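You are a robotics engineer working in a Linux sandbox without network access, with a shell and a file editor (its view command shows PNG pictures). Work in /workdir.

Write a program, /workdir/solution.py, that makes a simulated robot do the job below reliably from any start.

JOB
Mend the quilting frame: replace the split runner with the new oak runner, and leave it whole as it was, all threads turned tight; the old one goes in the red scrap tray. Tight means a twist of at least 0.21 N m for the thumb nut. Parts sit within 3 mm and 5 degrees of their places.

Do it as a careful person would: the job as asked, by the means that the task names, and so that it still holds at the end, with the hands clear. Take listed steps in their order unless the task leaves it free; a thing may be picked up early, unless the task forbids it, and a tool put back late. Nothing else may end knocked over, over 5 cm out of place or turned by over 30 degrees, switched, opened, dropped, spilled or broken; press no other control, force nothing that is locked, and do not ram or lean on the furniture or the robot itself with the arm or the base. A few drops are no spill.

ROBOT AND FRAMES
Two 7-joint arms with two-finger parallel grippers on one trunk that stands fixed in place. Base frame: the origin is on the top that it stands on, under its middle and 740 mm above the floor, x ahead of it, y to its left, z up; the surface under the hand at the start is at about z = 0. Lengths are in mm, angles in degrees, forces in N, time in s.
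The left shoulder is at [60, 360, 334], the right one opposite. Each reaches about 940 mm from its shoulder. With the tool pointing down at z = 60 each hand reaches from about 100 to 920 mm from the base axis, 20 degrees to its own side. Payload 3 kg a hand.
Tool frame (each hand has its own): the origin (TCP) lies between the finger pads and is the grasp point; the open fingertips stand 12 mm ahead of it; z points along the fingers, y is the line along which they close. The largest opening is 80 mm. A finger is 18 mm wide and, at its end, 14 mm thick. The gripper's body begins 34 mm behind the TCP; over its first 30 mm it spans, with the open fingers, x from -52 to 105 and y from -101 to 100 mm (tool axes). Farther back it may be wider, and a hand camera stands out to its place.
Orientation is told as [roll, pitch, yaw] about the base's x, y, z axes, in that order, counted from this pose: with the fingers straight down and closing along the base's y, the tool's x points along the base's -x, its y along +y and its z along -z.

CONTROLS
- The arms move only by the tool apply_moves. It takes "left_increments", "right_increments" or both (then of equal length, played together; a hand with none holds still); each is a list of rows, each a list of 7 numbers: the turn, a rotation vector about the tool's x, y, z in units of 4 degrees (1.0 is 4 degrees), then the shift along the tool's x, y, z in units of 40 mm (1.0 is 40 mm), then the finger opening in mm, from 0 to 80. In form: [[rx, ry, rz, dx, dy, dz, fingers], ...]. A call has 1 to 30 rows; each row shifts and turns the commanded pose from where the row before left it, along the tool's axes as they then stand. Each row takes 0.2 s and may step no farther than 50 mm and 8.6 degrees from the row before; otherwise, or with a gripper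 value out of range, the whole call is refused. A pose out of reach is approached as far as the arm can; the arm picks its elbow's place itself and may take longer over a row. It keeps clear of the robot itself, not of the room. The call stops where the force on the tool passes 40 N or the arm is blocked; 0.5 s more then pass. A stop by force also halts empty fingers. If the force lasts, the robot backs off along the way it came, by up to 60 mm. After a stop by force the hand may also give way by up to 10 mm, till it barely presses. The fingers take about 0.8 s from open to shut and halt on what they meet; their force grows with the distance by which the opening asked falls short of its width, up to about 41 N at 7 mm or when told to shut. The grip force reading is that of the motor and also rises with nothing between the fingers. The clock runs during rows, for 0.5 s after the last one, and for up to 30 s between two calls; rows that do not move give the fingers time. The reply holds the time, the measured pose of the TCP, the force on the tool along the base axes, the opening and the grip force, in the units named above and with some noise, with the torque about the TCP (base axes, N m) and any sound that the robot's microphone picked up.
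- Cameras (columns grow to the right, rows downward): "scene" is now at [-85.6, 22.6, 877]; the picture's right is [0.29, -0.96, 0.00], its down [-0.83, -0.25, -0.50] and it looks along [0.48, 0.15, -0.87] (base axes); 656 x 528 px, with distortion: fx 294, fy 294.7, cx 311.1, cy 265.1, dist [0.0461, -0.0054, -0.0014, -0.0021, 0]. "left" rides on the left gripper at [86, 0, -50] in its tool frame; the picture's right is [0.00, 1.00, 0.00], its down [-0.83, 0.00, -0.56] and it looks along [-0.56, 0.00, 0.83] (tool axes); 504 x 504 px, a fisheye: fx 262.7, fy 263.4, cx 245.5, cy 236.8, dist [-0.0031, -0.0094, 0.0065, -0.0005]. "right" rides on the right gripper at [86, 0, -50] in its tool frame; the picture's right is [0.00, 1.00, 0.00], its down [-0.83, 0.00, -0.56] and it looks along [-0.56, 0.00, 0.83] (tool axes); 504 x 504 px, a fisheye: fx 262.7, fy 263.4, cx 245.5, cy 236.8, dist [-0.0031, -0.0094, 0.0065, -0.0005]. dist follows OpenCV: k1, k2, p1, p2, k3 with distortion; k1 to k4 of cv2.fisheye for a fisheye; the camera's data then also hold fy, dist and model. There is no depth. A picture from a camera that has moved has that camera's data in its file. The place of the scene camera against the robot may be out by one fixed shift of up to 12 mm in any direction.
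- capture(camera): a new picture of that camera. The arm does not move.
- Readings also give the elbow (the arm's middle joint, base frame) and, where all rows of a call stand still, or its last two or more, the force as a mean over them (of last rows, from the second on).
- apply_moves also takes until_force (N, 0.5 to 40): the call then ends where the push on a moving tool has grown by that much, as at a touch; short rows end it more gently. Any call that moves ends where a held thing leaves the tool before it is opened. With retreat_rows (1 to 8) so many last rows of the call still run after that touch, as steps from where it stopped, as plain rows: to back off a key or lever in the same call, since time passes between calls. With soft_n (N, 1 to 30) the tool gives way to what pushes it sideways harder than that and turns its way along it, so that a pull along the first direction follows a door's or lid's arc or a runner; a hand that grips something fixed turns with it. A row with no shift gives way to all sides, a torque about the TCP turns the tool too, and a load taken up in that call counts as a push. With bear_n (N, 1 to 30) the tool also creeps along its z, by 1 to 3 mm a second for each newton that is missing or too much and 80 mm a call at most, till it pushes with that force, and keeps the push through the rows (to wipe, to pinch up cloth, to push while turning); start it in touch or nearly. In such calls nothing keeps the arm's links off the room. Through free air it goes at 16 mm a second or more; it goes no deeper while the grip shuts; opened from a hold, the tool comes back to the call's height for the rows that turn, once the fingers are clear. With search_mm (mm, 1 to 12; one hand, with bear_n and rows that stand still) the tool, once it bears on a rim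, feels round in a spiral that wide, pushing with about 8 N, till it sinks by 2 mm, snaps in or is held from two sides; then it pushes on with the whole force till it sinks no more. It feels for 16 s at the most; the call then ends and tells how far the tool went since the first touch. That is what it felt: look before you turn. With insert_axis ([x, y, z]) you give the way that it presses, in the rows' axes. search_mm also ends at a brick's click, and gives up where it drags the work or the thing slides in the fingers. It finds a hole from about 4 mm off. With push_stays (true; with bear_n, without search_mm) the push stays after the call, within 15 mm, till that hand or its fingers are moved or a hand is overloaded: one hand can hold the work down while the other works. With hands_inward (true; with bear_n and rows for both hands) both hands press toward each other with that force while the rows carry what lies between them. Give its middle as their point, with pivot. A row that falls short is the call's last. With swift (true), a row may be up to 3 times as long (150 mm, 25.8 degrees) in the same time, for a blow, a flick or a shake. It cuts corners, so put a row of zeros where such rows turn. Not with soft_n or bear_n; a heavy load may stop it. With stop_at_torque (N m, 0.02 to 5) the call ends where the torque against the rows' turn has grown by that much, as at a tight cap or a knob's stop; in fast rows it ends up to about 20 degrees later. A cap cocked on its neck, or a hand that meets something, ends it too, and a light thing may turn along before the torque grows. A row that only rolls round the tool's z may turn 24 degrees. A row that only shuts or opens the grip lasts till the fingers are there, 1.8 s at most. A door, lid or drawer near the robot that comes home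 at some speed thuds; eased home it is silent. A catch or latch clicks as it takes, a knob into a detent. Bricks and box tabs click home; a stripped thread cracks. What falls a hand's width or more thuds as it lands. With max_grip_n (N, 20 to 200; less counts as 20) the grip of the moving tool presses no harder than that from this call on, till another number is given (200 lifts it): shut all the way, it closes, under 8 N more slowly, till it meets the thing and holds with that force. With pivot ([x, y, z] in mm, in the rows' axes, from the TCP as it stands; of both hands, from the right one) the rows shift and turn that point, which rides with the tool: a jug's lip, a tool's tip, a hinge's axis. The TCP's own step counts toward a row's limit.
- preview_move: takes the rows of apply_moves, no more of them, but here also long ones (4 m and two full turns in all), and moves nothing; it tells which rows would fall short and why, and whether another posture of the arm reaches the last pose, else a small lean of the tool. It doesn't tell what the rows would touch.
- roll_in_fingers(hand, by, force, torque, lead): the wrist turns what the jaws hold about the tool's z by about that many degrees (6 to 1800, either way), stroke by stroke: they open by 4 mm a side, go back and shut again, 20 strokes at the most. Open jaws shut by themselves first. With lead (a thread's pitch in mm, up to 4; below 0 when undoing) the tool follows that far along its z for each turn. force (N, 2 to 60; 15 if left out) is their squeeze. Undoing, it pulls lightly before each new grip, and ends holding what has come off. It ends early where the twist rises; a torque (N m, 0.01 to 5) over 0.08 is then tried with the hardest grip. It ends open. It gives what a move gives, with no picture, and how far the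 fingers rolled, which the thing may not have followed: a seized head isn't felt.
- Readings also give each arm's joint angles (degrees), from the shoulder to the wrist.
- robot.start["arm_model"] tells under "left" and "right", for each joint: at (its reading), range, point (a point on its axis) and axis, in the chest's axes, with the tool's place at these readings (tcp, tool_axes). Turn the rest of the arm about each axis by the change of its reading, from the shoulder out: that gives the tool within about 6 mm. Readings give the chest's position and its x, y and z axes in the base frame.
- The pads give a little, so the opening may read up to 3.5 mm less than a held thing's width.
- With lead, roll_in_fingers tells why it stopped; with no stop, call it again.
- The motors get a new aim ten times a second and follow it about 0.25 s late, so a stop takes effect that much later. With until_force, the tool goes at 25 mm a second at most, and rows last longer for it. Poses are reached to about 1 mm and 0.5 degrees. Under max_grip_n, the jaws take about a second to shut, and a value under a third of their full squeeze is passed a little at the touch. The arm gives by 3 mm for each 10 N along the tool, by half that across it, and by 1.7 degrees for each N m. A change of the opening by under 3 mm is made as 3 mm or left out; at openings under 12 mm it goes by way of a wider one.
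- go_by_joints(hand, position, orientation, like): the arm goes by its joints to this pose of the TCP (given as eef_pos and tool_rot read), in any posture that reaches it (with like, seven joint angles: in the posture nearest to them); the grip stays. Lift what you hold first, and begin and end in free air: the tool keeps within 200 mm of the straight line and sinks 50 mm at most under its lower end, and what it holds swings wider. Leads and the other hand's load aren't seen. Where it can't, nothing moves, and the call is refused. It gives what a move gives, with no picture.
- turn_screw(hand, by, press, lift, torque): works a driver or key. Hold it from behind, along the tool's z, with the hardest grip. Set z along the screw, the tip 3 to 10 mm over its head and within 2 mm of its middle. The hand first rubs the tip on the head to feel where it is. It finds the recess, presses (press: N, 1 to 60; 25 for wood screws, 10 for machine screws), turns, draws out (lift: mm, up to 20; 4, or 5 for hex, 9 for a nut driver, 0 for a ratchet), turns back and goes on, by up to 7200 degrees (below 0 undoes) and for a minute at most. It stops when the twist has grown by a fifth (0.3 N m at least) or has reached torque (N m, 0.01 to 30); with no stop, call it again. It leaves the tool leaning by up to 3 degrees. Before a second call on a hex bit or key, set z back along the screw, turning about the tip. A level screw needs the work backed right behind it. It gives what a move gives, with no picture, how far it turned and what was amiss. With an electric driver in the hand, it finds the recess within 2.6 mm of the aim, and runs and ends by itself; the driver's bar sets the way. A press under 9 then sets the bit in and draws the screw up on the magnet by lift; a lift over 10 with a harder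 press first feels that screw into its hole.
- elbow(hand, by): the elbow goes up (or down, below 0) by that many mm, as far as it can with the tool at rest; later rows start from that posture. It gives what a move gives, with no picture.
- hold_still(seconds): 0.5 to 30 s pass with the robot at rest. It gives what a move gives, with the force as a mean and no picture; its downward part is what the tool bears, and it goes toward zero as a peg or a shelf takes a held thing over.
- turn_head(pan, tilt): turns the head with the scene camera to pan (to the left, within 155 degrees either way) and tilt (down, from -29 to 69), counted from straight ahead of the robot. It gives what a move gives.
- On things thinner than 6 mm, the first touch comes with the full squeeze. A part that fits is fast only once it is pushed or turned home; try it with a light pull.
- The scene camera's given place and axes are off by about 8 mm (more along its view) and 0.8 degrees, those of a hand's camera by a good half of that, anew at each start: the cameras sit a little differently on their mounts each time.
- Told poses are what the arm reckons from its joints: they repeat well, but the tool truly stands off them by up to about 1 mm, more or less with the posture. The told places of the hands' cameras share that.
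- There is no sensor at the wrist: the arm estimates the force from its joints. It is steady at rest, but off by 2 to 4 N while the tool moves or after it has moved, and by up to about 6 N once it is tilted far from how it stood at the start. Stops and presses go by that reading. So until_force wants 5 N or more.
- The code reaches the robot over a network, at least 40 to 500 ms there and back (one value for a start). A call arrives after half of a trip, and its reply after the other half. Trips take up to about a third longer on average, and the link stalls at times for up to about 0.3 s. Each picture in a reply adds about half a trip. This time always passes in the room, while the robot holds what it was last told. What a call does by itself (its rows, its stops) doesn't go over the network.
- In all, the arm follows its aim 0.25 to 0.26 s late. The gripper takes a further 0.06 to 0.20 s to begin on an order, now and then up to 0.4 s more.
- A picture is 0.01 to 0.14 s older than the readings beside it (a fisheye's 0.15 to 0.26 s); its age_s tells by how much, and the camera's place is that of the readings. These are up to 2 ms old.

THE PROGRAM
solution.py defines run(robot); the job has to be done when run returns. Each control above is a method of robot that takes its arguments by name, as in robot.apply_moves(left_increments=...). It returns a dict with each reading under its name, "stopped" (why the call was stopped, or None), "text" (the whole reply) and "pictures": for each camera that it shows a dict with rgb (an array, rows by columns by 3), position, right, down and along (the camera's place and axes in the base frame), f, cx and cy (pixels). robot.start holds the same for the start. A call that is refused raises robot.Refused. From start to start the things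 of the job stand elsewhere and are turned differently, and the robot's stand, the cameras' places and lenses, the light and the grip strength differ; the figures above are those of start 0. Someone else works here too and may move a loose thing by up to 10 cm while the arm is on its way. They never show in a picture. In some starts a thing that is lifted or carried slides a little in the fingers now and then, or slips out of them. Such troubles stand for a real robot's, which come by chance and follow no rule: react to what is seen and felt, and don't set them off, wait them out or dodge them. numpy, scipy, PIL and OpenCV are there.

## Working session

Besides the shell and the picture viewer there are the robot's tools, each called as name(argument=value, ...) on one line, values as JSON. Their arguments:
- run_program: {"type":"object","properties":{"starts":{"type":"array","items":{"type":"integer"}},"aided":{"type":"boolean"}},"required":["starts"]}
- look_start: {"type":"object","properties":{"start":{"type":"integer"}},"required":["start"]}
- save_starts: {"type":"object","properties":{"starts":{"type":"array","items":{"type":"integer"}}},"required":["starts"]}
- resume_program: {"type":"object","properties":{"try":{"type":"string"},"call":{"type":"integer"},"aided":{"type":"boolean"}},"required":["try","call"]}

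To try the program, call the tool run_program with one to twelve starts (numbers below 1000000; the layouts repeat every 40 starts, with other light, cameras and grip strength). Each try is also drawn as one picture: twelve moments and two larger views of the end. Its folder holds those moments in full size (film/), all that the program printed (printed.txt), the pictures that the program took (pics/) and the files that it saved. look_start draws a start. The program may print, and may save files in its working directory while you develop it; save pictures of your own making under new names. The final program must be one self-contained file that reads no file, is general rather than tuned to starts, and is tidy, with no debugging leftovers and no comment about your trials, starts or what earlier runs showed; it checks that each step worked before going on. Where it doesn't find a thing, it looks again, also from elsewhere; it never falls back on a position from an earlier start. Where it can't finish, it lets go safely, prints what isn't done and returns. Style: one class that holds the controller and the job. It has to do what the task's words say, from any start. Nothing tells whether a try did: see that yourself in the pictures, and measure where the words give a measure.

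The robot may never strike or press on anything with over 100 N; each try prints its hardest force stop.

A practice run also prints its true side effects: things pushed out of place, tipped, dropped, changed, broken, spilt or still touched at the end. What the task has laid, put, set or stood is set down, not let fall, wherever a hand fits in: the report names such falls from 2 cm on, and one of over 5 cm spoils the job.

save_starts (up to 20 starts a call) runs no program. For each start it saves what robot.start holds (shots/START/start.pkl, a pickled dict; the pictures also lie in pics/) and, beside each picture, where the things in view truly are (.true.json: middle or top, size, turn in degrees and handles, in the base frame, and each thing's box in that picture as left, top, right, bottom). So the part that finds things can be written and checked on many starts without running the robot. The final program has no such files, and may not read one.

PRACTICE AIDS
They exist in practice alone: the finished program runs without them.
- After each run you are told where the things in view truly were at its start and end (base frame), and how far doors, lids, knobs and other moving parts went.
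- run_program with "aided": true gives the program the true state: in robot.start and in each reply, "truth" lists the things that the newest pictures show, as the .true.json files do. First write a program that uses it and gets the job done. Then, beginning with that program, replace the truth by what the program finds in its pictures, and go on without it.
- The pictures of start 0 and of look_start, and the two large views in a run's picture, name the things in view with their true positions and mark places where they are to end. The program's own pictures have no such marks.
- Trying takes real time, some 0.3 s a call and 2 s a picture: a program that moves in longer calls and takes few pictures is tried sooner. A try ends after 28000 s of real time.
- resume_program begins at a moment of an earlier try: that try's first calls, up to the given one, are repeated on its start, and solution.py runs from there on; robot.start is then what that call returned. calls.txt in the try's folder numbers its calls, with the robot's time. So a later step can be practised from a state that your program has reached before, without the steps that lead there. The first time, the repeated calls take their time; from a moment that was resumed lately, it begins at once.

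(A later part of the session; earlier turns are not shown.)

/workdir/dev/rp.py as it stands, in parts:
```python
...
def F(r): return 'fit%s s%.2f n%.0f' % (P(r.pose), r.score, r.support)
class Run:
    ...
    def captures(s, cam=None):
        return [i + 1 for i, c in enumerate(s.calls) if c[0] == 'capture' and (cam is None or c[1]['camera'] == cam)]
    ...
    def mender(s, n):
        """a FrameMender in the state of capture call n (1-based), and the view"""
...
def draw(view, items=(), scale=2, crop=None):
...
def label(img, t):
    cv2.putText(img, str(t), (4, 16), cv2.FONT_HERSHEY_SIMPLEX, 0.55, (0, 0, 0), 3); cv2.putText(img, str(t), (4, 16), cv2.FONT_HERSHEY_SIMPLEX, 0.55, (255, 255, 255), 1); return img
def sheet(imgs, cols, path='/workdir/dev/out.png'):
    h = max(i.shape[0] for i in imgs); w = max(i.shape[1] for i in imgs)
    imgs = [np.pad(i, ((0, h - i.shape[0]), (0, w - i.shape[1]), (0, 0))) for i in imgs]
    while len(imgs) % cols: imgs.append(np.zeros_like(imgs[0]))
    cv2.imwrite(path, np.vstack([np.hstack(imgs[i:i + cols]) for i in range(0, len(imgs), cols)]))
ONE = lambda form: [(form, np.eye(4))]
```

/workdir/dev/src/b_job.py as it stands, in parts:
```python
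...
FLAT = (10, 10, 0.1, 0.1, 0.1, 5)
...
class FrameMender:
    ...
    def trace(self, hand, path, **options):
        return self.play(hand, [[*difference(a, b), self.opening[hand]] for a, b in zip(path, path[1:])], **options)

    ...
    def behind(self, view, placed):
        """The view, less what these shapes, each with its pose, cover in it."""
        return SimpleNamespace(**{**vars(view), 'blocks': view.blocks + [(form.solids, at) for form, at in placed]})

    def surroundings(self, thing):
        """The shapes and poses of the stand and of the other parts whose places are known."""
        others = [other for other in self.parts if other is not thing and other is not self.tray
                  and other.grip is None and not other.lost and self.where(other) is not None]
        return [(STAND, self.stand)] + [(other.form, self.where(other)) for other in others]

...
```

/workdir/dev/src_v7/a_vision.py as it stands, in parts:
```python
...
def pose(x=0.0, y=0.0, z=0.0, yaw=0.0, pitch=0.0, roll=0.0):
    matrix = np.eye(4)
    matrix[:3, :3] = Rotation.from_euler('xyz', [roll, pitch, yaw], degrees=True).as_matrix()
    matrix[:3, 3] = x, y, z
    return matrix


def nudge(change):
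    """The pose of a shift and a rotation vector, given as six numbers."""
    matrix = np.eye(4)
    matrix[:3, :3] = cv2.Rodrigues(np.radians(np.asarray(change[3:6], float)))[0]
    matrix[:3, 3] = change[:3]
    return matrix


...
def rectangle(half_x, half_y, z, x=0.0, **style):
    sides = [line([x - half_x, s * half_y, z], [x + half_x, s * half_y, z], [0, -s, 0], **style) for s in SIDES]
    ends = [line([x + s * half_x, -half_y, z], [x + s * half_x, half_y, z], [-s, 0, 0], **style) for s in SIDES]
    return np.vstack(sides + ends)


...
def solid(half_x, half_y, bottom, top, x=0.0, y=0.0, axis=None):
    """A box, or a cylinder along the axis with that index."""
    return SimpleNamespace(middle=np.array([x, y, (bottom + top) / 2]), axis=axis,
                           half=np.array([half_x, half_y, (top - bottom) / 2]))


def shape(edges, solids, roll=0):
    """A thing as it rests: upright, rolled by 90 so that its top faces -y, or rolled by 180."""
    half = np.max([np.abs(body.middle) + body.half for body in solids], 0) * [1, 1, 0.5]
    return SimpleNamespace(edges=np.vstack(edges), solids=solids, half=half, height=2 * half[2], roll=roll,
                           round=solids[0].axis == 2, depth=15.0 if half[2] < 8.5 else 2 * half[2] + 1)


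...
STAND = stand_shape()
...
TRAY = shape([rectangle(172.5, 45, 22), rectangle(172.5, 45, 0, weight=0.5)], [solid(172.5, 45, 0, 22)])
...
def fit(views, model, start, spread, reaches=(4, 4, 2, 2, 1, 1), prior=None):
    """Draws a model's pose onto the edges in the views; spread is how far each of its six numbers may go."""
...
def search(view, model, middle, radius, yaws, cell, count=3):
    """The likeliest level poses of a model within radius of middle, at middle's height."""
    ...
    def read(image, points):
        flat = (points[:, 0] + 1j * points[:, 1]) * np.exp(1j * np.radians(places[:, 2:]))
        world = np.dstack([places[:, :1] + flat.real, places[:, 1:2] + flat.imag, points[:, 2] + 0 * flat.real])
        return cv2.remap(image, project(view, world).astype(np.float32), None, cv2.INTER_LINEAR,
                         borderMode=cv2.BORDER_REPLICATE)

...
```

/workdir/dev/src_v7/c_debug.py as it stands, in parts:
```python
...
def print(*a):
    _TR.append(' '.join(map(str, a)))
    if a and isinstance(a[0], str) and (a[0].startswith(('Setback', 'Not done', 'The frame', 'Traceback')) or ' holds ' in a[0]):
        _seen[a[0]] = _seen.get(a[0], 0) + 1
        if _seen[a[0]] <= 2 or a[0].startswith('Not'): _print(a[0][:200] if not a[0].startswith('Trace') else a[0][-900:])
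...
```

```bash
cd /workdir/runs/021_start148; n=$(grep -an ">transfer split" trace.txt | head -1 | cut -d: -f1); sed -n "$n,\$p" trace.txt | cut -c1-200 | head -110
```

```text
  575.4 #239 >transfer split runner tray
  575.4 #239  >take split runner tray
  582.6 #244   see_frame view -> True (247.2 -25.5 0.7 y66.8)
  582.6 #244   see_mounted view split runner [1,1,0.10,0.05] -> fit(318.8 -56.2 50.7 y66.8) s0.84 n186 d0.22 
  585.9 #248   see_frame view -> True (247.3 -25.1 0.7 y66.8)
  585.9 #248   see_mounted view split runner [1,1,0.10,0.05] -> fit(319.0 -55.9 50.7 y66.8) s0.84 n178 d0.21 
  590.7 #252   settle left (319.0 -55.9 85.7 y-113.2) -> None [-0.21  0.07 -0.08  0.08  0.01 -0.05]
  593.3 #253   touch_down left 69.69 8.00 -> 69.87 (318.9 -56.2 69.9 y-113.1) F[1.4, 0.1, 1.2] w43.9
  595.5 #256   follow view split runner -> None [  0.61   0.03 -19.43   0.77   0.01  -0.08] looks [  0.62   0.11 -19.39   1.05   0.14  -0.06]
  598.9 #257   draw_off left (318.6 -56.5 122.0 y-113.2) 4.50 -> None (318.1 -55.7 122.9 y-113.2) F[-0.8, -1.7, -2.0] w29.4
  600.0 #258  take -> left 
  600.0 #258  >lay_down left tray
  603.5 #261   follow view split runner -> None [  0.61   0.03 -19.43   0.77   0.01  -0.08] looks [  0.62   0.11 -19.39   1.05   0.14  -0.06]
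  603.5 #261    recognise view (653.5 20.0 0.0 y-90.0) 130 2.00 40 [10,10,0.10,0.10] f -> fit(649.4 16.3 -0.0 y-90.1) s0.46 n83 d0.25 
  603.5 #261   see_loose view scrap tray -> False 
  607.1 #264   follow view split runner -> None [  0.61   0.03 -19.43   0.77   0.01  -0.08] looks [  0.62   0.11 -19.39   1.05   0.14  -0.06]
  607.1 #264    recognise view (653.5 20.0 0.0 y-90.0) 130 2.00 40 [10,10,0.10,0.10] f -> fit(649.6 19.4 -0.0 y-90.0) s0.43 n80 d0.37 
  607.1 #264   see_loose view scrap tray -> False 
  610.0 #267   follow view split runner -> None [  0.61   0.03 -19.43   0.77   0.01  -0.08] looks [  0.62   0.11 -19.39   1.05   0.14  -0.06]
  610.0 #267    recognise view (653.5 20.0 0.0 y-90.0) 130 2.00 40 [10,10,0.10,0.10] f -> fit(646.8 -16.5 -0.0 y-90.8) s0.45 n80 d1.46 
  610.0 #267   see_loose view scrap tray -> False 
  612.9 #270   follow view split runner -> None [  0.61   0.03 -19.43   0.77   0.01  -0.08] looks [  0.62   0.11 -19.39   1.05   0.14  -0.06]
  612.9 #270    recognise view (653.5 20.0 0.0 y-90.0) 130 2.00 40 [10,10,0.10,0.10] f -> fit(652.6 19.8 -0.0 y-89.9) s0.31 n65 d0.58 
  612.9 #270   see_loose view scrap tray -> False 
  615.9 #273   follow view split runner -> None [  0.61   0.03 -19.43   0.77   0.01  -0.08] looks [  0.62   0.11 -19.39   1.05   0.14  -0.06]
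  615.9 #273    recognise view (653.5 20.0 0.0 y-90.0) 130 2.00 40 [10,10,0.10,0.10] f -> fit(652.8 22.2 -0.0 y-89.8) s0.34 n73 d0.62 
  615.9 #273   see_loose view scrap tray -> False 
  618.8 #276   follow view split runner -> None [  0.61   0.03 -19.43   0.77   0.01  -0.08] looks [  0.62   0.11 -19.39   1.05   0.14  -0.06]
  618.8 #276    recognise view (653.5 20.0 0.0 y-90.0) 130 2.00 40 [10,10,0.10,0.10] f -> fit(652.1 22.0 -0.0 y-89.9) s0.33 n58 d0.70 
  618.8 #276   see_loose view scrap tray -> False 
Setback: the place for split runner was not found.
  618.8 #276 >transfer split runner tray
  618.8 #276  >lay_down left tray
  622.6 #279   follow view split runner -> None [  0.61   0.03 -19.43   0.77   0.01  -0.08] looks [  0.62   0.11 -19.39   1.05   0.14  -0.06]
  622.6 #279    recognise view (653.5 20.0 0.0 y-90.0) 130 2.00 40 [10,10,0.10,0.10] f -> fit(649.4 19.1 -0.0 y-90.0) s0.43 n77 d0.32 
  622.6 #279   see_loose view scrap tray -> False 
  625.5 #282   follow view split runner -> None [  0.61   0.03 -19.43   0.77   0.01  -0.08] looks [  0.62   0.11 -19.39   1.05   0.14  -0.06]
  625.5 #282    recognise view (653.5 20.0 0.0 y-90.0) 130 2.00 40 [10,10,0.10,0.10] f -> fit(649.4 19.2 -0.0 y-90.0) s0.42 n79 d0.38 
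  625.5 #282   see_loose view scrap tray -> False 
  628.4 #285   follow view split runner -> None [  0.61   0.03 -19.43   0.77   0.01  -0.08] looks [  0.62   0.11 -19.39   1.05   0.14  -0.06]
  628.4 #285    recognise view (653.5 20.0 0.0 y-90.0) 130 2.00 40 [10,10,0.10,0.10] f -> fit(650.7 19.2 -0.0 y-90.7) s0.40 n78 d0.41 
  628.4 #285   see_loose view scrap tray -> False 
  631.4 #288   follow view split runner -> None [  0.61   0.03 -19.43   0.77   0.01  -0.08] looks [  0.62   0.11 -19.39   1.05   0.14  -0.06]
  631.4 #288    recognise view (653.5 20.0 0.0 y-90.0) 130 2.00 40 [10,10,0.10,0.10] f -> fit(652.7 20.2 -0.0 y-89.8) s0.31 n65 d0.90 
  631.4 #288   see_loose view scrap tray -> False 
  634.2 #291   follow view split runner -> None [  0.61   0.03 -19.43   0.77   0.01  -0.08] looks [  0.62   0.11 -19.39   1.05   0.14  -0.06]
  634.2 #291    recognise view (653.5 20.0 0.0 y-90.0) 130 2.00 40 [10,10,0.10,0.10] f -> fit(652.6 19.8 -0.0 y-89.9) s0.31 n66 d0.68 
  634.2 #291   see_loose view scrap tray -> False 
  637.0 #294   follow view split runner -> None [  0.61   0.03 -19.43   0.77   0.01  -0.08] looks [  0.62   0.11 -19.39   1.05   0.14  -0.06]
  637.0 #294    recognise view (653.5 20.0 0.0 y-90.0) 130 2.00 40 [10,10,0.10,0.10] f -> fit(652.5 21.8 -0.0 y-90.0) s0.32 n57 d0.80 
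  637.0 #294   see_loose view scrap tray -> False 
Setback: the place for split runner was not found.
  637.0 #294 >transfer split runner tray
  637.0 #294  >lay_down left tray
  640.8 #297   follow view split runner -> None [  0.61   0.03 -19.43   0.77   0.01  -0.08] looks [  0.62   0.11 -19.39   1.05   0.14  -0.06]
  640.8 #297    recognise view (653.5 20.0 0.0 y-90.0) 130 2.00 40 [10,10,0.10,0.10] f -> fit(649.5 19.0 -0.0 y-90.1) s0.42 n75 d0.37 
  640.8 #297   see_loose view scrap tray -> False 
  643.7 #300   follow view split runner -> None [  0.61   0.03 -19.43   0.77   0.01  -0.08] looks [  0.62   0.11 -19.39   1.05   0.14  -0.06]
  643.7 #300    recognise view (653.5 20.0 0.0 y-90.0) 130 2.00 40 [10,10,0.10,0.10] f -> fit(649.5 16.2 -0.0 y-90.0) s0.48 n90 d0.28 
  643.7 #300   see_loose view scrap tray -> False 
  646.5 #303   follow view split runner -> None [  0.61   0.03 -19.43   0.77   0.01  -0.08] looks [  0.62   0.11 -19.39   1.05   0.14  -0.06]
  646.5 #303    recognise view (653.5 20.0 0.0 y-90.0) 130 2.00 40 [10,10,0.10,0.10] f -> fit(652.5 19.3 -0.0 y-89.9) s0.31 n60 d0.42 
  646.5 #303   see_loose view scrap tray -> False 
  649.5 #306   follow view split runner -> None [  0.61   0.03 -19.43   0.77   0.01  -0.08] looks [  0.62   0.11 -19.39   1.05   0.14  -0.06]
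  649.5 #306    recognise view (653.5 20.0 0.0 y-90.0) 130 2.00 40 [10,10,0.10,0.10] f -> fit(652.5 19.2 -0.0 y-89.9) s0.31 n64 d0.50 
  649.5 #306   see_loose view scrap tray -> False 
  652.3 #309   follow view split runner -> None [  0.61   0.03 -19.43   0.77   0.01  -0.08] looks [  0.62   0.11 -19.39   1.05   0.14  -0.06]
  652.3 #309    recognise view (653.5 20.0 0.0 y-90.0) 130 2.00 40 [10,10,0.10,0.10] f -> fit(652.5 22.5 -0.0 y-89.9) s0.34 n72 d0.69 
  652.3 #309   see_loose view scrap tray -> False 
  655.2 #312   follow view split runner -> None [  0.61   0.03 -19.43   0.77   0.01  -0.08] looks [  0.62   0.11 -19.39   1.05   0.14  -0.06]
  655.2 #312    recognise view (653.5 20.0 0.0 y-90.0) 130 2.00 40 [10,10,0.10,0.10] f -> fit(652.3 22.6 -0.0 y-90.0) s0.32 n57 d0.66 
  655.2 #312   see_loose view scrap tray -> False 
Setback: the place for split runner was not found.
  655.2 #312 >transfer split runner tray
  655.2 #312  >lay_down left tray
  658.3 #315   follow view split runner -> None [  0.61   0.03 -19.43   0.77   0.01  -0.08] looks [  0.62   0.11 -19.39   1.05   0.14  -0.06]
  658.3 #315    recognise view (653.5 20.0 0.0 y-90.0) 130 2.00 40 [10,10,0.10,0.10] f -> fit(649.6 16.1 -0.0 y-90.0) s0.46 n82 d0.25 
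  658.3 #315   see_loose view scrap tray -> False 
  661.2 #318   follow view split runner -> None [  0.67   0.09 -19.54   0.91   0.14  -0.16] looks [  0.68   0.17 -19.5    1.2    0.27  -0.14]
  661.2 #318    recognise view (653.5 20.0 0.0 y-90.0) 130 2.00 40 [10,10,0.10,0.10] f -> fit(646.9 -14.3 -0.0 y-90.8) s0.41 n72 d1.44 
  661.2 #318   see_loose view scrap tray -> False 
  664.3 #321   follow view split runner -> None [  0.67   0.09 -19.54   0.91   0.14  -0.16] looks [  0.68   0.17 -19.5    1.2    0.27  -0.14]
  664.3 #321    recognise view (653.5 20.0 0.0 y-90.0) 130 2.00 40 [10,10,0.10,0.10] f -> fit(647.3 -12.8 -0.0 y-90.8) s0.45 n80 d1.84 
  664.3 #321   see_loose view scrap tray -> False 
  667.3 #324   follow view split runner -> None [  0.67   0.09 -19.54   0.91   0.14  -0.16] looks [  0.68   0.17 -19.5    1.2    0.27  -0.14]
  667.3 #324    recognise view (653.5 20.0 0.0 y-90.0) 130 2.00 40 [10,10,0.10,0.10] f -> fit(652.4 19.4 -0.0 y-89.9) s0.33 n65 d0.39 
  667.3 #324   see_loose view scrap tray -> False 
  670.4 #327   follow view split runner -> None [  0.67   0.09 -19.54   0.91   0.14  -0.16] looks [  0.68   0.17 -19.5    1.2    0.27  -0.14]
  670.4 #327    recognise view (653.5 20.0 0.0 y-90.0) 130 2.00 40 [10,10,0.10,0.10] f -> fit(652.7 22.2 -0.0 y-89.8) s0.34 n73 d0.69 
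  670.4 #327   see_loose view scrap tray -> False 
  673.2 #330   follow view split runner -> None [  0.67   0.09 -19.54   0.91   0.14  -0.16] looks [  0.68   0.17 -19.5    1.2    0.27  -0.14]
  673.2 #330    recognise view (653.5 20.0 0.0 y-90.0) 130 2.00 40 [10,10,0.10,0.10] f -> fit(652.5 23.0 -0.0 y-90.0) s0.32 n56 d0.68 
  673.2 #330   see_loose view scrap tray -> False 
Setback: the place for split runner was not found.
  673.2 #330 >transfer split runner tray
  673.2 #330  >lay_down left tray
  676.9 #333   follow view split runner -> None [  0.67   0.09 -19.54   0.91   0.14  -0.16] looks [  0.68   0.17 -19.5    1.2    0.27  -0.14]
  676.9 #333    recognise view (653.5 20.0 0.0 y-90.0) 130 2.00 40 [10,10,0.10,0.10] f -> fit(649.3 19.4 -0.0 y-90.0) s0.45 n80 d0.32 
  676.9 #333   see_loose view scrap tray -> False 
  679.8 #336   follow view split runner -> None [  0.67   0.09 -19.54   0.91   0.14  -0.16] looks [  0.68   0.17 -19.5    1.2    0.27  -0.14]
  679.8 #336    recognise view (653.5 20.0 0.0 y-90.0) 130 2.00 40 [10,10,0.10,0.10] f -> fit(649.6 16.2 -0.0 y-90.0) s0.48 n88 d0.28 
  679.8 #336   see_loose view scrap tray -> False 
  682.7 #339   follow view split runner -> None [  0.67   0.09 -19.54   0.91   0.14  -0.16] looks [  0.68   0.17 -19.5    1.2    0.27  -0.14]
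  682.7 #339    recognise view (653.5 20.0 0.0 y-90.0) 130 2.00 40 [10,10,0.10,0.10] f -> fit(651.9 19.5 -0.0 y-90.2) s0.37 n71 d0.41 
  682.7 #339   see_loose view scrap tray -> False 
  685.5 #342   follow view split runner -> None [  0.67   0.09 -19.54   0.91   0.14  -0.16] looks [  0.68   0.17 -19.5    1.2    0.27  -0.14]
  685.5 #342    recognise view (653.5 20.0 0.0 y-90.0) 130 2.00 40 [10,10,0.10,0.10] f -> fit(652.7 19.5 -0.0 y-89.8) s0.30 n59 d0.43 
  685.5 #342   see_loose view scrap tray -> False 
  688.6 #345   follow view split runner -> None [  0.67   0.09 -19.54   0.91   0.14  -0.16] looks [  0.68   0.17 -19.5    1.2    0.27  -0.14]
  688.6 #345    recognise view (653.5 20.0 0.0 y-90.0) 130 2.00 40 [10,10,0.10,0.10] f -> fit(653.1 21.7 -0.0 y-89.8) s0.33 n71 d0.68 
```

```bash
cd /workdir/runs/021_start151; grep -a -B8 -A8 "!!" trace.txt | cut -c1-200 | head -70; cd ../021_start147; grep -a -B14 -A4 "no way" trace.txt | cut -c1-260
```

```text
  722.1 #390   see_loose view stretcher 2 -> True 
  725.4 #394    recognise view (346.2 224.1 0.0 y153.7) 130 2.00 40 [10,10,1.50,0.10] f -> fit(346.0 223.9 0.0 y153.7) s0.98 n181 d0.12 
  725.4 #394   see_loose view stretcher 2 -> True 
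  731.0 #400   settle left (346.0 223.9 31.0 y153.7) -> None [-0.16 -0.16 -0.1  -0.07 -0.03 -0.12]
  733.4 #401   touch_down left 15.04 8.00 -> 14.94 (345.7 223.7 14.9 y153.8) F[-0.5, 1.4, -2.5] w44.1
  735.6 #404   follow view stretcher 2 -> None [ -0.22   0.27 -14.54  -0.07  -0.04  -0.12] looks [ -0.24   0.27 -14.5   -0.07  -0.06  -0.12]
  735.6 #404   way_out left -> [] OUT None
  737.3 #405   draw_off left (345.9 223.8 26.7 y153.8) 8.00 -> None (345.9 224.2 26.0 y153.8) F[-0.8, 2.1, -2.6] w27.0
  738.5 #406   !! apply_moves stopped in row 4 (left hand): the held thing left the tool; the commanded pose is now the measured one []
  739.7 #407   let_go left 0 -> None (345.0 224.3 116.3 y153.8) F[1.1, 2.9, -1.3] w35.0
Setback: stretcher 2 slipped out of the fingers.
  739.7 #407 >transfer stretcher 2 seat
  739.7 #407  >take stretcher 2 seat
  739.7 #407   >find_lost stretcher 2
  749.6 #412    see_frame view 30 -> True (325.5 -55.7 0.0 y41.2)
  754.6 #415    see_frame view 30 -> True (325.7 -55.5 -0.1 y41.2)
  759.6 #418    see_frame view 30 -> True (325.6 -54.9 -0.0 y41.2)
  393.1 #161    stroke right thumb nut 3 300.00 200.00 -> None (143.2 89.3 101.4 y-68.5) F[1.0, 3.4, 0.8] w27.0 g38 T0.03 q-197
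  399.6 #162    stroke right thumb nut 3 300.00 200.00 -> None (143.2 89.0 101.9 y-68.5) F[0.3, -0.2, 0.1] w27.2 g38 T0.16 q-197
  406.4 #163    stroke right thumb nut 3 300.00 200.00 -> None (143.3 88.9 103.6 y-68.7) F[2.4, -0.2, 0.8] w27.0 g38 T0.06 q-198
  413.0 #164    stroke right thumb nut 3 300.00 200.00 -> None (143.1 89.2 104.6 y-69.6) F[2.5, -0.1, 1.5] w27.0 g38 T-0.08 q-197
  419.7 #165    stroke right thumb nut 3 300.00 200.00 -> None (142.8 89.7 104.9 y-70.1) F[1.3, 2.6, -0.4] w27.0 g38 T-0.08 q-197
  426.2 #166    stroke right thumb nut 3 300.00 200.00 -> None (142.8 89.1 105.5 y-70.1) F[1.3, 0.9, 3.2] w27.0 g38 T0.06 q-198
  433.0 #167    stroke right thumb nut 3 300.00 200.00 -> None (143.0 89.7 106.3 y-70.5) F[0.5, -1.8, 0.3] w26.9 g38 T0.00 q-198
  433.9 #169    see_mounted view thumb nut 3 [2,2,1,0.10] -> fit(143.8 87.3 89.3 y22.9) s0.87 n27 d0.78 
  433.9 #169   unscrew right thumb nut 3 -> None (143.2 88.3 106.0 y-70.7) F[0.8, -0.9, 0.3] w26.9
  434.9 #171   follow view thumb nut 3 -> None [  0.07   0.19 -16.03  -0.     0.01   0.  ] looks [  0.31   0.17 -16.26  -0.12   0.46   0.  ]
  436.4 #172   draw_off right (143.2 88.3 118.1 y-70.7) 4.50 -> None (143.3 88.4 117.8 y-70.7) F[1.1, -0.3, -1.2] w26.9
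  437.4 #173  take -> right 
  437.4 #173  >lay_down right spot
  437.4 #173   keep_spot thumb nut 3 -> None (249.6 284.3 0.0 y0.0)
REFUSED go_by_joints {'hand': 'right', 'position': [249.6905223046352, 284.50595080564494, 150.0], 'orientation': [0.0, 0.0, 160.30476354658543], 'like': [73.59982774875752, 33.48096641846247, 0.0, 98.51849096280783, 0.0, 48.000542618729696, -86.70493579782791
REFUSED go_by_joints {'hand': 'right', 'position': [249.6905223046352, 284.50595080564494, 150.0], 'orientation': [0.0, 0.0, 160.30476354658543], 'like': [73.59982774875752, 33.48096641846247, 0.0, 98.51849096280783, 0.0, 48.000542618729696, -86.70493579782791
REFUSED go_by_joints {'hand': 'right', 'position': [249.6905223046352, 284.50595080564494, 150.0], 'orientation': [0.0, 0.0, 160.30476354658543], 'like': [73.59982774875752, 33.48096641846247, 0.0, 98.51849096280783, 0.0, 48.000542618729696, -86.70493579782791
REFUSED go_by_joints {'hand': 'right', 'position': [249.6905223046352, 284.50595080564494, 150.0], 'orientation': [0.0, 0.0, 160.30476354658543], 'like': [73.59982774875752, 33.48096641846247, 0.0, 98.51849096280783, 0.0, 48.000542618729696, -86.70493579782791
Setback: the right arm found no way.
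  452.7 #181 >transfer thumb nut 3 spot
  452.7 #181  >lay_down right spot
  452.7 #181   keep_spot thumb nut 3 -> None (349.6 -95.7 0.0 y0.0)
  456.7 #184   follow view thumb nut 3 -> None [  0.07   0.19 -16.03  -0.     0.01   0.  ] looks [  0.31   0.17 -16.26  -0.12   0.46   0.  ]
```

```bash
cd /workdir/runs/021_start148; grep -a "recognise" trace.txt | head -12 | cut -c1-200;  n=$(grep -an ">lay_down left spot" trace.txt | tail -3 | head -1 | cut -d: -f1); sed -n "$n,\$p" trace.txt | cut -c1-200 | head -40; cd /workdir/dev; cat > t.py <<'E'
from rp import *
R = Run('021_start148')
imgs=[]
for n in (261, 264, 270, 276):
    m, v = R.mender(n)
    imgs.append(label(draw(v, [(ONE(TRAY), pose(650, 20, 0, 90))], 1), n))
    
c = R.captures('scene'); print(c)
m, v = R.mender(c[-1]); imgs.append(label(draw(v, [], 1), c[-1]))
c = R.captures('left'); m, v = R.mender(c[-1]); imgs.append(label(draw(v, [], 1), c[-1]))
sheet(imgs, 3)
E
python3 t.py
```

```text
    3.9 #3   recognise view (400.0 50.0 0.0 y0.0) 480 4.00 90 [20,20,5,0.50] -> fit(239.3 -25.1 -3.1 y66.8) s0.74 n617 d0.61 
   12.4 #6    recognise view (239.3 -25.1 0.0 y66.8) 130 3.00 -> fit(248.7 -23.8 -4.6 y66.6) s0.93 n831 d0.11 
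   17.9 #9    recognise view (248.7 -23.8 -4.6 y66.6) 130 3.00 -> fit(247.7 -23.7 -5.2 y66.6) s0.92 n671 d0.11 
   23.9 #12   recognise view (247.7 -23.7 -5.2 y66.6) 130 3.00 -> fit(247.0 -23.8 -3.4 y66.6) s0.91 n737 d0.10 
   29.7 #15   recognise view (247.0 -23.8 -3.4 y66.6) 130 3.00 -> fit(246.8 -24.8 -4.4 y66.6) s0.92 n813 d0.11 
   35.6 #18   recognise view (246.8 -24.8 -4.4 y66.6) 130 3.00 -> fit(248.1 -24.6 -5.0 y66.6) s0.92 n710 d0.12 
   44.2 #20   recognise view (247.7 -24.1 0.0 y66.8) 130 4.00 -> fit(239.3 -25.1 -3.1 y66.8) s0.74 n619 d0.61 
   44.2 #20    recognise view (400.0 50.0 0.0 y0.0) 480 4.00 90 [20,20,5,0.50] f -> fit(653.5 20.0 -5.5 y-90.0) s0.86 n181 d2.19 
   44.2 #20    recognise view (400.0 50.0 0.0 y0.0) 480 4.00 90 [20,20,5,0.50] f -> fit(550.6 25.4 0.9 y-84.6) s0.73 n135 d2.62 
  148.8 #53     recognise view (468.1 136.0 0.0 y-114.1) 40 2.00 0 [10,10,1.50,0.10] f -> fit(468.7 136.3 0.3 y-113.9) s0.86 n43 d0.66 
  256.6 #98     recognise view (287.8 216.2 0.0 y-99.5) 40 2.00 0 [10,10,1.50,0.10] f -> fit(287.4 216.2 0.5 y-99.3) s0.89 n44 d0.65 
  269.5 #103    recognise view (247.6 -24.1 0.0 y66.8) 130 3.00 -> fit(248.2 -30.3 -0.8 y66.8) s0.88 n705 d0.13 
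  871.4 #528 >lay_down left spot
  871.4 #528  keep_spot split runner -> None (587.3 -205.1 0.0 y179.3)
  880.6 #531  follow view split runner -> None [  0.59   0.06 -19.45   0.84   0.02  -0.24] looks [  0.6    0.14 -19.41   1.12   0.15  -0.22]
  888.9 #534  touch_down left 13.45 -> 33.81 (587.3 -204.0 33.8 y179.5) F[1.1, -2.5, 1.3] w29.4
  889.9 #536  follow view split runner -> None [  0.59   0.06 -19.45   0.84   0.02  -0.24] looks [  0.6    0.14 -19.41   1.12   0.15  -0.22]
  891.8 #537  touch_down left 13.45 9.00 -> 34.36 (587.7 -204.9 34.4 y179.5) F[-0.4, -1.7, 1.1] w29.4
Setback: there was no bare ground under split runner.
  893.6 #538 >lay_down left spot
  893.6 #538  keep_spot split runner -> None (507.3 -265.1 0.0 y179.3)
  899.7 #541  follow view split runner -> None [  0.59   0.06 -19.45   0.84   0.02  -0.24] looks [  0.6    0.14 -19.41   1.12   0.15  -0.22]
  907.8 #544  touch_down left 13.45 -> 36.06 (507.6 -264.4 36.1 y179.6) F[-0.3, 0.2, 2.6] w29.4
  908.8 #546  follow view split runner -> None [  0.59   0.06 -19.45   0.84   0.02  -0.24] looks [  0.6    0.14 -19.41   1.12   0.15  -0.22]
  910.8 #547  touch_down left 13.45 9.00 -> 36.12 (507.5 -265.3 36.1 y179.6) F[0.8, -0.5, 1.2] w29.4
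Setback: there was no bare ground under split runner.
  912.5 #548 >lay_down left spot
  912.5 #548  keep_spot split runner -> None (487.3 -105.1 0.0 y156.8)
  919.7 #551  follow view split runner -> None [  0.59   0.06 -19.45   0.84   0.02  -0.24] looks [  0.6    0.14 -19.41   1.12   0.15  -0.22]
  928.2 #554  touch_down left 13.45 -> 36.24 (487.0 -104.6 36.2 y157.2) F[2.6, -1.1, 1.4] w29.4
  929.2 #556  follow view split runner -> None [  1.     0.12 -19.14   1.09  -2.31  -0.17] looks [  1.01   0.2  -19.1    1.37  -2.18  -0.15]
  931.5 #557  touch_down left 13.17 9.00 -> 36.29 (487.5 -104.9 36.3 y157.0) F[0.8, -1.3, 1.0] w29.4
Setback: there was no bare ground under split runner.
Not done: put the split runner in the scrap tray; put new runner on; put stretcher 1 on; put stretcher 2 on; screw thumb nut 1 on tight; screw thumb nut 2 on tight; screw thumb nut 3 on tight; screw t
END 937.8 calls 559 corr {'scene': array([ 1.99, -1.9 ,  0.53,  0.45, -0.17,  0.03]), 'right': array([ 1.18,  3.87, -3.4 ,  0.41, -0.28, -0.45]), 'left': array([ 5.11,  1.4 ,  0.24,  0.07, -0.02, -0.0
[3, 20]
```

View /workdir/dev/out.png

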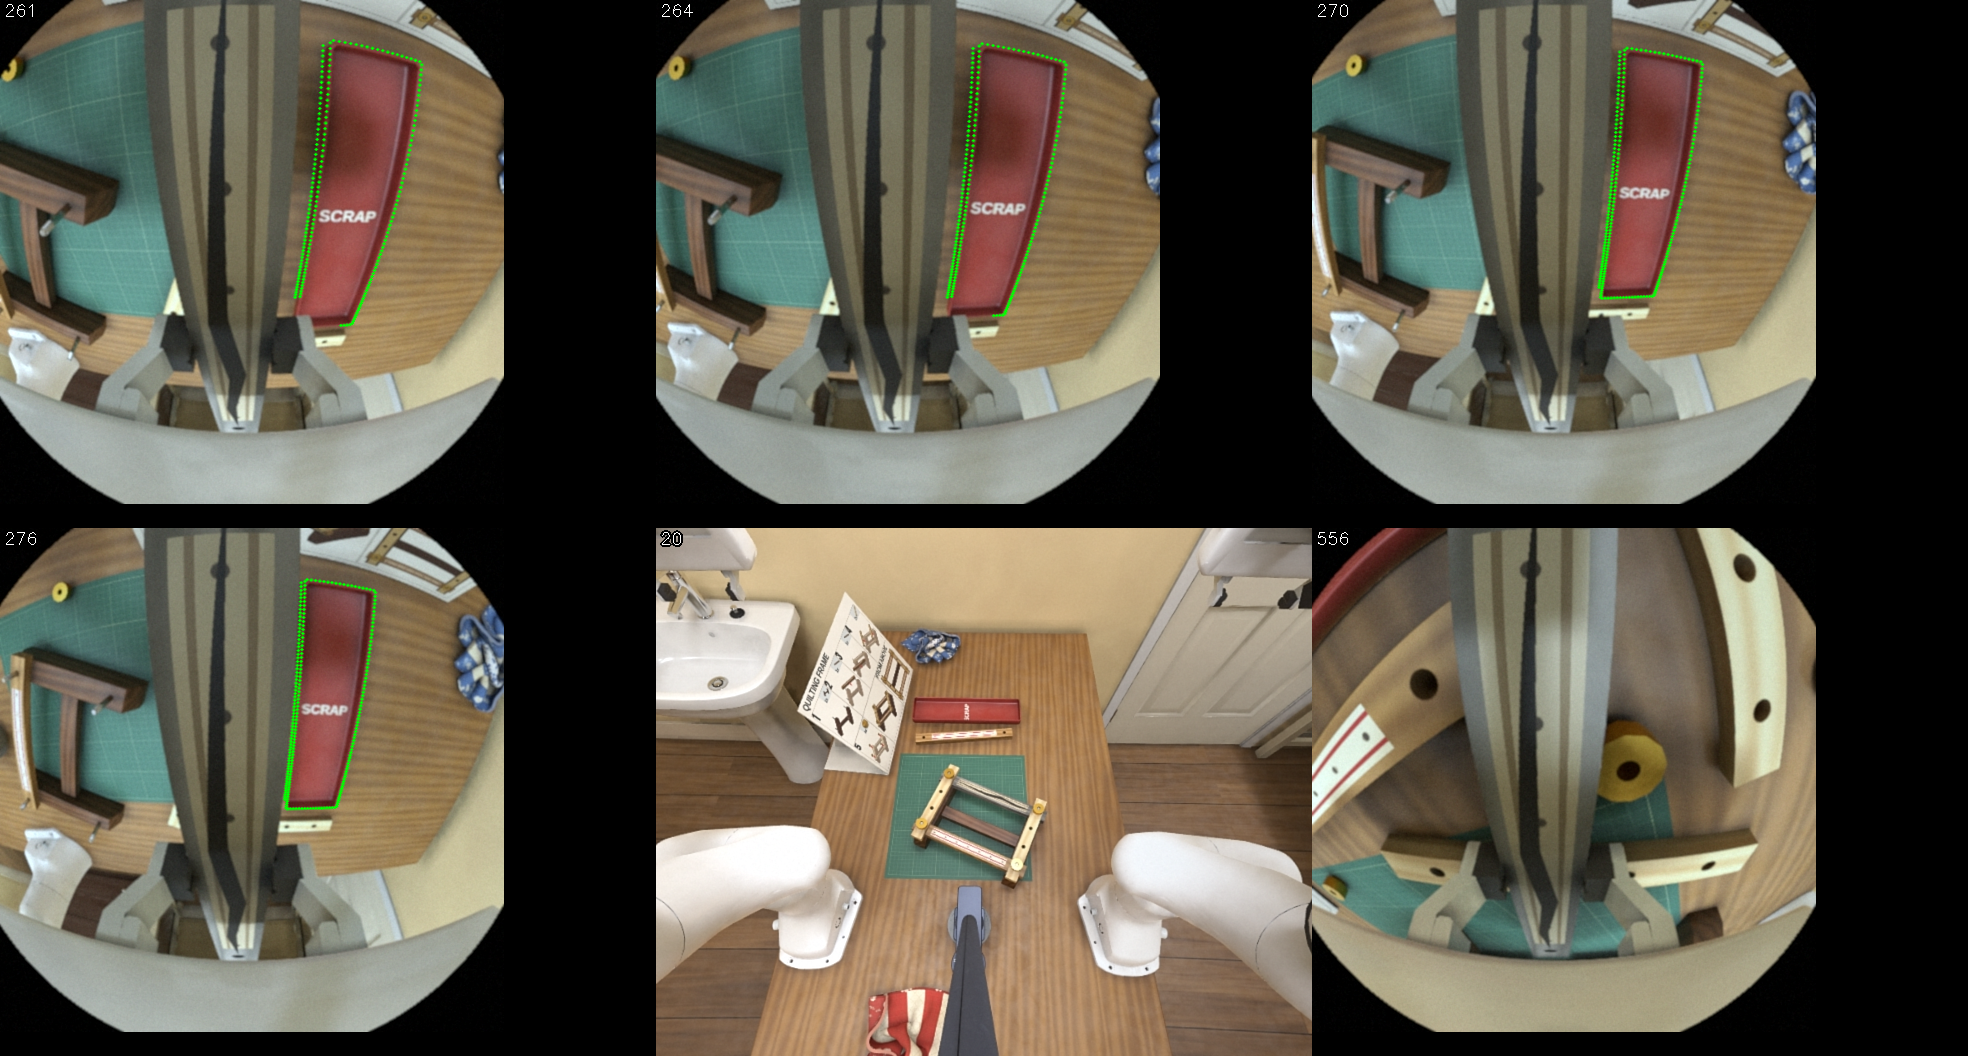

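```bash
cd /workdir; ls shots | wc -l; python3 - <<'E'
import json,glob,collections
s=collections.Counter()
for f in sorted(glob.glob('/workdir/shots/*/pics/*scene*.true.json')):
    d=json.load(open(f)); t=d if isinstance(d,list) else d.get('things',d)
    for x in t:
        if 'tray' in x['name']: s[(x['name'],tuple(x.get('size',())))]+=1
print(s)
E
cd dev; grep -a -B1 "see_loose view scrap tray" ../runs/02[01]*/trace.txt ../runs/019*/trace.txt | grep -a "2.00 40" | grep -av start148 | sed 's/.*runs\/\(.*\)\/trace.txt.*-> /\1 /' | cut -c1-80
cat > t.py <<'E'
from rp import *
R = Run('021_start148')
imgs=[]
m, v = R.mender(270)
r = fit([v], ONE(TRAY), pose(650, 20, 0, 90), FLAT)
print(F(r))
imgs.append(label(draw(v, [], 4, (270, 30, 420, 320)), 270))
imgs.append(label(draw(v, [(ONE(TRAY), pose(650, 20, 0, 90))], 4, (270, 30, 420, 320)), 270))
sheet(imgs, 2)
E
python3 t.py
```

```text
40
Counter({('scrap tray', (84.0, 339.0)): 40, ('red scrap tray', (90.0, 345.0, 22.0)): 37})
020_start132 fit(702.5 29.6 -0.0 y89.6) s0.47 n82 d0.29 
020_start132 fit(701.6 29.5 -0.0 y89.8) s0.54 n99 d0.32 
020_start132 fit(700.5 29.2 0.0 y88.9) s0.75 n142 d0.31 
020_start133 fit(695.9 27.8 -0.0 y82.3) s0.95 n82 d0.25 
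020_start134 fit(695.1 24.8 -0.0 y-82.0) s0.46 n83 d0.25 
020_start134 fit(692.3 24.7 -0.0 y-82.2) s0.94 n85 d0.27 
020_start135 fit(715.4 24.2 -0.0 y88.5) s0.59 n85 d0.28 
020_start136 fit(592.6 34.0 -0.0 y-86.1) s0.64 n99 d0.27 
020_start137 fit(471.7 443.9 -0.0 y-48.0) s0.94 n81 d0.24 
020_start138 fit(372.1 -166.2 -0.0 y-1.4) s0.61 n90 d0.32 
020_start139 fit(510.0 418.0 -0.0 y-46.3) s0.52 n89 d0.27 
020_start139 fit(509.3 417.5 -0.0 y-46.7) s0.61 n89 d0.37 
020_start140 fit(385.1 -162.0 -0.0 y1.9) s0.94 n84 d0.25 
020_start141 fit(523.8 478.3 -0.0 y-55.5) s0.63 n82 d0.27 
020_start142 fit(688.6 29.6 -0.0 y-82.3) s0.96 n79 d0.27 
020_start143 fit(711.3 17.6 -0.0 y87.5) s0.55 n99 d0.25 
020_start143 fit(707.9 17.8 0.0 y87.5) s0.71 n135 d0.26 
021_start144 fit(699.0 31.5 -0.0 y-84.9) s0.95 n79 d0.25 
021_start145 fit(479.7 429.3 0.0 y-43.1) s0.90 n108 d0.25 
021_start146 fit(699.3 21.6 -0.0 y-84.2) s0.55 n99 d0.24 
021_start147 fit(409.6 520.3 -0.0 y-57.5) s0.53 n76 d0.29 
021_start147 fit(410.6 521.4 -0.0 y-58.0) s0.93 n83 d0.28 
021_start149 fit(685.3 30.0 -0.0 y84.4) s0.96 n80 d0.27 
021_start150 fit(710.1 25.3 -0.0 y83.7) s0.95 n82 d0.27 
021_start151 fit(695.0 25.4 -0.0 y-84.0) s0.93 n83 d0.25 
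021_start152 fit(721.3 20.6 -0.0 y-84.4) s0.53 n93 d0.26 
021_start152 fit(717.1 33.4 0.0 y-84.7) s0.65 n113 d1.15 
021_start152 fit(716.6 36.3 0.0 y-84.6) s0.64 n120 d0.93 
021_start153 fit(703.8 18.5 -0.0 y-83.7) s0.54 n89 d0.26 
021_start153 fit(701.0 18.3 -0.0 y-83.4) s0.92 n84 d0.27 
021_start154 fit(709.4 18.4 -0.0 y-81.7) s0.63 n97 d0.24 
021_start155 fit(689.1 33.2 -0.0 y-88.6) s0.48 n85 d0.25 
021_start155 fit(688.9 33.1 -0.0 y-88.5) s0.47 n85 d0.26 
021_start155 fit(686.4 33.0 -0.0 y-88.3) s0.91 n83 d0.29 
019_start120 fit(383.3 -168.8 -0.0 y-1.2) s0.51 n91 d0.25 
019_start120 fit(383.6 -165.3 0.0 y-1.4) s0.86 n130 d0.29 
019_start121 fit(694.7 13.3 -0.0 y-83.9) s0.62 n88 d0.28 
019_start122 fit(713.8 17.5 -0.0 y-83.7) s0.52 n92 d0.30 
019_start122 fit(712.2 17.5 0.0 y-84.7) s0.86 n132 d0.27 
019_start123 fit(716.9 35.1 -0.0 y-88.8) s0.51 n91 d0.27 
019_start123 fit(717.1 35.0 -0.0 y-89.1) s0.56 n91 d0.27 
019_start124 fit(561.3 446.9 -0.0 y-53.5) s0.60 n85 d0.28 
019_start125 fit(270.2 -160.2 -0.0 y-12.3) s0.94 n81 d0.26 
019_start126 fit(708.5 21.5 0.0 y88.4) s0.78 n120 d0.28 
019_start127 fit(551.0 438.4 -0.0 y-45.3) s0.52 n93 d0.25 
019_start127 fit(550.7 438.6 -0.0 y-45.3) s0.55 n102 d0.26 
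019_start127 fit(556.5 427.6 0.0 y-45.3) s0.65 n122 d1.87 
019_start127 fit(548.4 436.1 0.0 y-45.3) s0.74 n145 d0.32 
019_start128 fit(605.1 25.5 -0.0 y-81.6) s0.94 n84 d0.24 
019_start129 fit(694.0 15.7 -0.0 y88.7) s0.96 n82 d0.26 
019_start130 fit(366.7 -160.3 0.0 y4.6) s0.51 n93 d0.34 
019_start130 fit(366.9 -160.6 0.0 y4.4) s0.63 n120 d0.35 
019_start131 fit(707.5 18.1 -0.0 y-84.1) s0.69 n99 d0.26 
fit(649.5 19.8 -0.0 y90.0) s0.43 n91
```

View /workdir/dev/out.png

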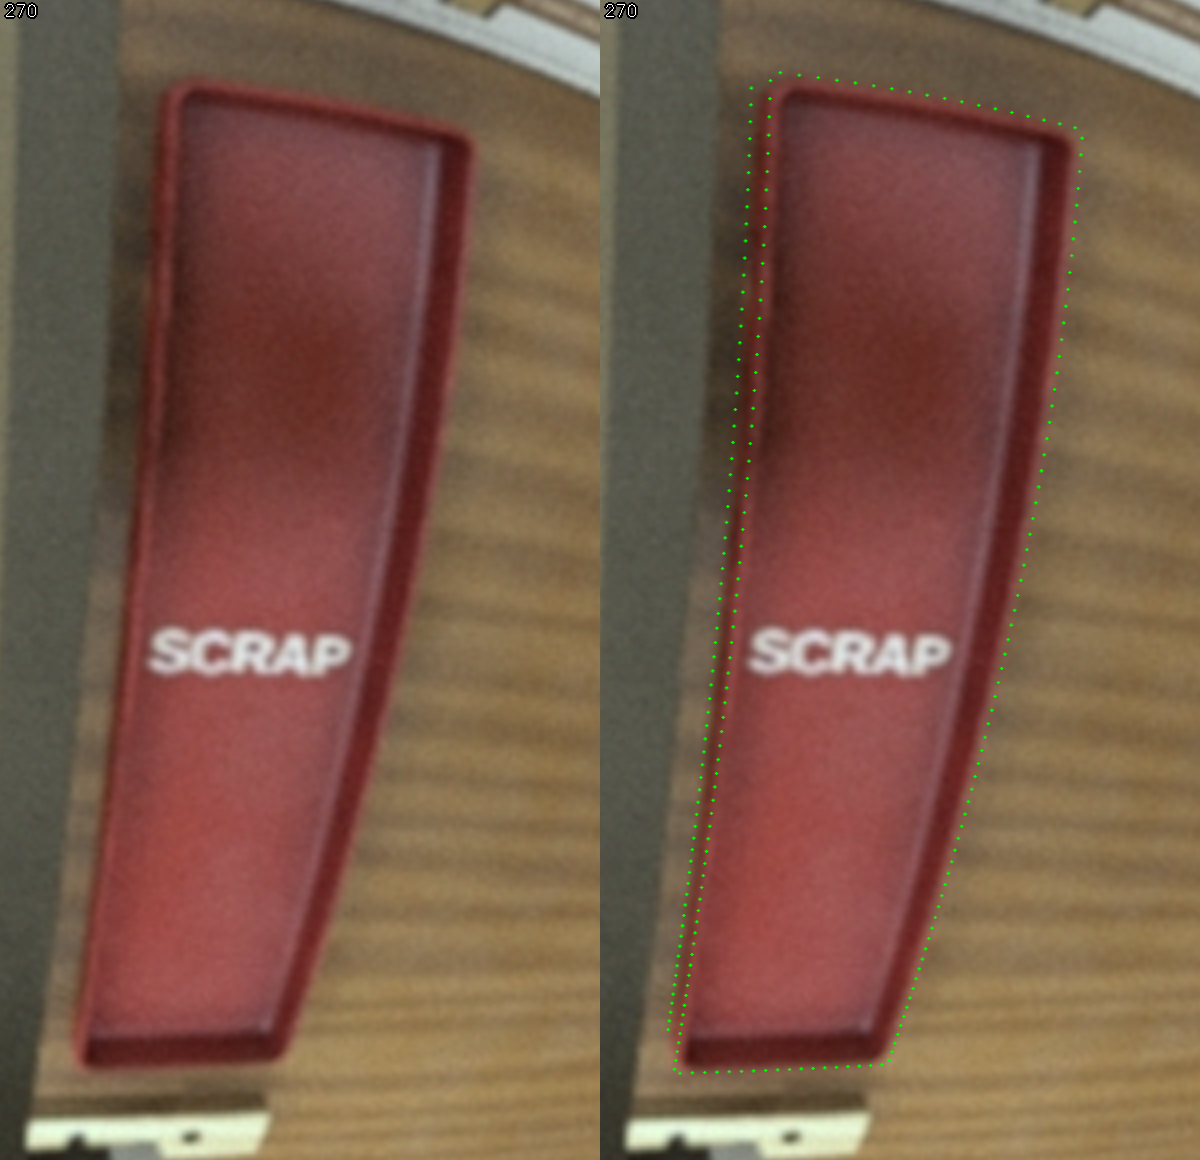

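```bash
cd /workdir/dev; cat > t_tray.py <<'E'
from rp import *
import re, os, pickle, itertools
from multiprocessing import Pool
def grab(d):
    R = Run(os.path.basename(d)); out = []
    L = open(d + '/trace.txt', errors='ignore').read().split('\n')
    ns_ = [int(re.search(r'#(\d+)', l).group(1)) for l in L if 'see_loose view scrap tray' in l]
    for n in ns_[:5]:
        m, v = R.mender(n)
        if v.name == 'scene':
            if m.tray.pose is not None: continue
            m2, _ = R.mender(R.captures()[R.captures().index(n) + 1]); v.camera = v.told @ nudge(m2.correction['scene']); g = m2.tray.pose
            v = m.behind(v, [(STAND, m.stand)])
        else:
            if m.split.grip is not None: v.blocks.append((m.split.form.solids, v.hand @ m.split.grip))
            v = m.behind(v, m.surroundings(m.tray)); g = m.tray.pose
        out.append((os.path.basename(d), n, v, g))
    return out
ds = sorted(glob.glob('/workdir/runs/019_*') + glob.glob('/workdir/runs/02[01]_*'))
with Pool(8) as p: V = sum(p.map(grab, ds), [])
pickle.dump(V, open('tray_views.pkl', 'wb')); print(len(V))
E
nproc; python3 t_tray.py
cat > t.py <<'E'
from rp import *
from multiprocessing import Pool
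import itertools
V = [x for x in pickle.load(open('tray_views.pkl', 'rb')) if x[2].name != 'scene']
def ev(a):
    hx, hy, z, ins = a
    T = shape([rectangle(hx, hy, z)] + ([rectangle(hx - ins, hy - ins, 0, weight=0.5)] if ins is not None else []), [solid(hx, hy, 0, z)])
    s = np.array([fit([v], ONE(T), g, FLAT, (5, 4, 3, 2, 1, 1)).score for _, _, v, g in V])
    return a, s.mean().round(3), np.percentile(s, 10).round(2), s.min().round(2)
A = [(172.5, 45, 22, 0)] + [(127.5 + hy, hy, z, None) for hy in (42.5, 43, 43.5, 44, 45) for z in (18, 20, 22)]
with Pool(8) as p:
    for r in p.map(ev, A): print(r)
E
python3 t.py
```

```text
2
93
((172.5, 45, 22, 0), np.float64(0.618), np.float64(0.46), np.float64(0.2))
((170.0, 42.5, 18, None), np.float64(0.766), np.float64(0.53), np.float64(0.38))
((170.0, 42.5, 20, None), np.float64(0.809), np.float64(0.57), np.float64(0.46))
((170.0, 42.5, 22, None), np.float64(0.787), np.float64(0.65), np.float64(0.53))
((170.5, 43, 18, None), np.float64(0.781), np.float64(0.53), np.float64(0.41))
((170.5, 43, 20, None), np.float64(0.777), np.float64(0.66), np.float64(0.53))
((170.5, 43, 22, None), np.float64(0.9), np.float64(0.86), np.float64(0.78))
((171.0, 43.5, 18, None), np.float64(0.792), np.float64(0.68), np.float64(0.42))
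((171.0, 43.5, 20, None), np.float64(0.931), np.float64(0.91), np.float64(0.81))
((171.0, 43.5, 22, None), np.float64(0.941), np.float64(0.92), np.float64(0.82))
((171.5, 44, 18, None), np.float64(0.931), np.float64(0.92), np.float64(0.54))
((171.5, 44, 20, None), np.float64(0.933), np.float64(0.93), np.float64(0.53))
((171.5, 44, 22, None), np.float64(0.893), np.float64(0.85), np.float64(0.8))
((172.5, 45, 18, None), np.float64(0.807), np.float64(0.73), np.float64(0.54))
((172.5, 45, 20, None), np.float64(0.715), np.float64(0.6), np.float64(0.51))
((172.5, 45, 22, None), np.float64(0.657), np.float64(0.51), np.float64(0.2))
```

```bash
cd /workdir/dev; sed -i 's/^A = .*/A = [(127.5 + hy, hy, z, None) for hy, z in ((43.6, 21), (43.4, 22), (43.8, 21))] + [(hx, 43.6, 21, None) for hx in (170, 170.5, 171.5, 172)] + [(171.1, 43.6, 21, i) for i in (0, 0.7, 1.4, 2, 3)]/' t.py; python3 t.py
```

```text
((171.1, 43.6, 21, None), np.float64(0.945), np.float64(0.93), np.float64(0.83))
((170.9, 43.4, 22, None), np.float64(0.941), np.float64(0.92), np.float64(0.82))
((171.3, 43.8, 21, None), np.float64(0.943), np.float64(0.93), np.float64(0.83))
((170, 43.6, 21, None), np.float64(0.952), np.float64(0.94), np.float64(0.82))
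((170.5, 43.6, 21, None), np.float64(0.951), np.float64(0.94), np.float64(0.82))
((171.5, 43.6, 21, None), np.float64(0.942), np.float64(0.92), np.float64(0.82))
((172, 43.6, 21, None), np.float64(0.94), np.float64(0.92), np.float64(0.83))
((171.1, 43.6, 21, 0), np.float64(0.886), np.float64(0.81), np.float64(0.73))
((171.1, 43.6, 21, 0.7), np.float64(0.945), np.float64(0.93), np.float64(0.83))
((171.1, 43.6, 21, 1.4), np.float64(0.945), np.float64(0.93), np.float64(0.83))
((171.1, 43.6, 21, 2), np.float64(0.945), np.float64(0.93), np.float64(0.83))
((171.1, 43.6, 21, 3), np.float64(0.945), np.float64(0.93), np.float64(0.83))
```

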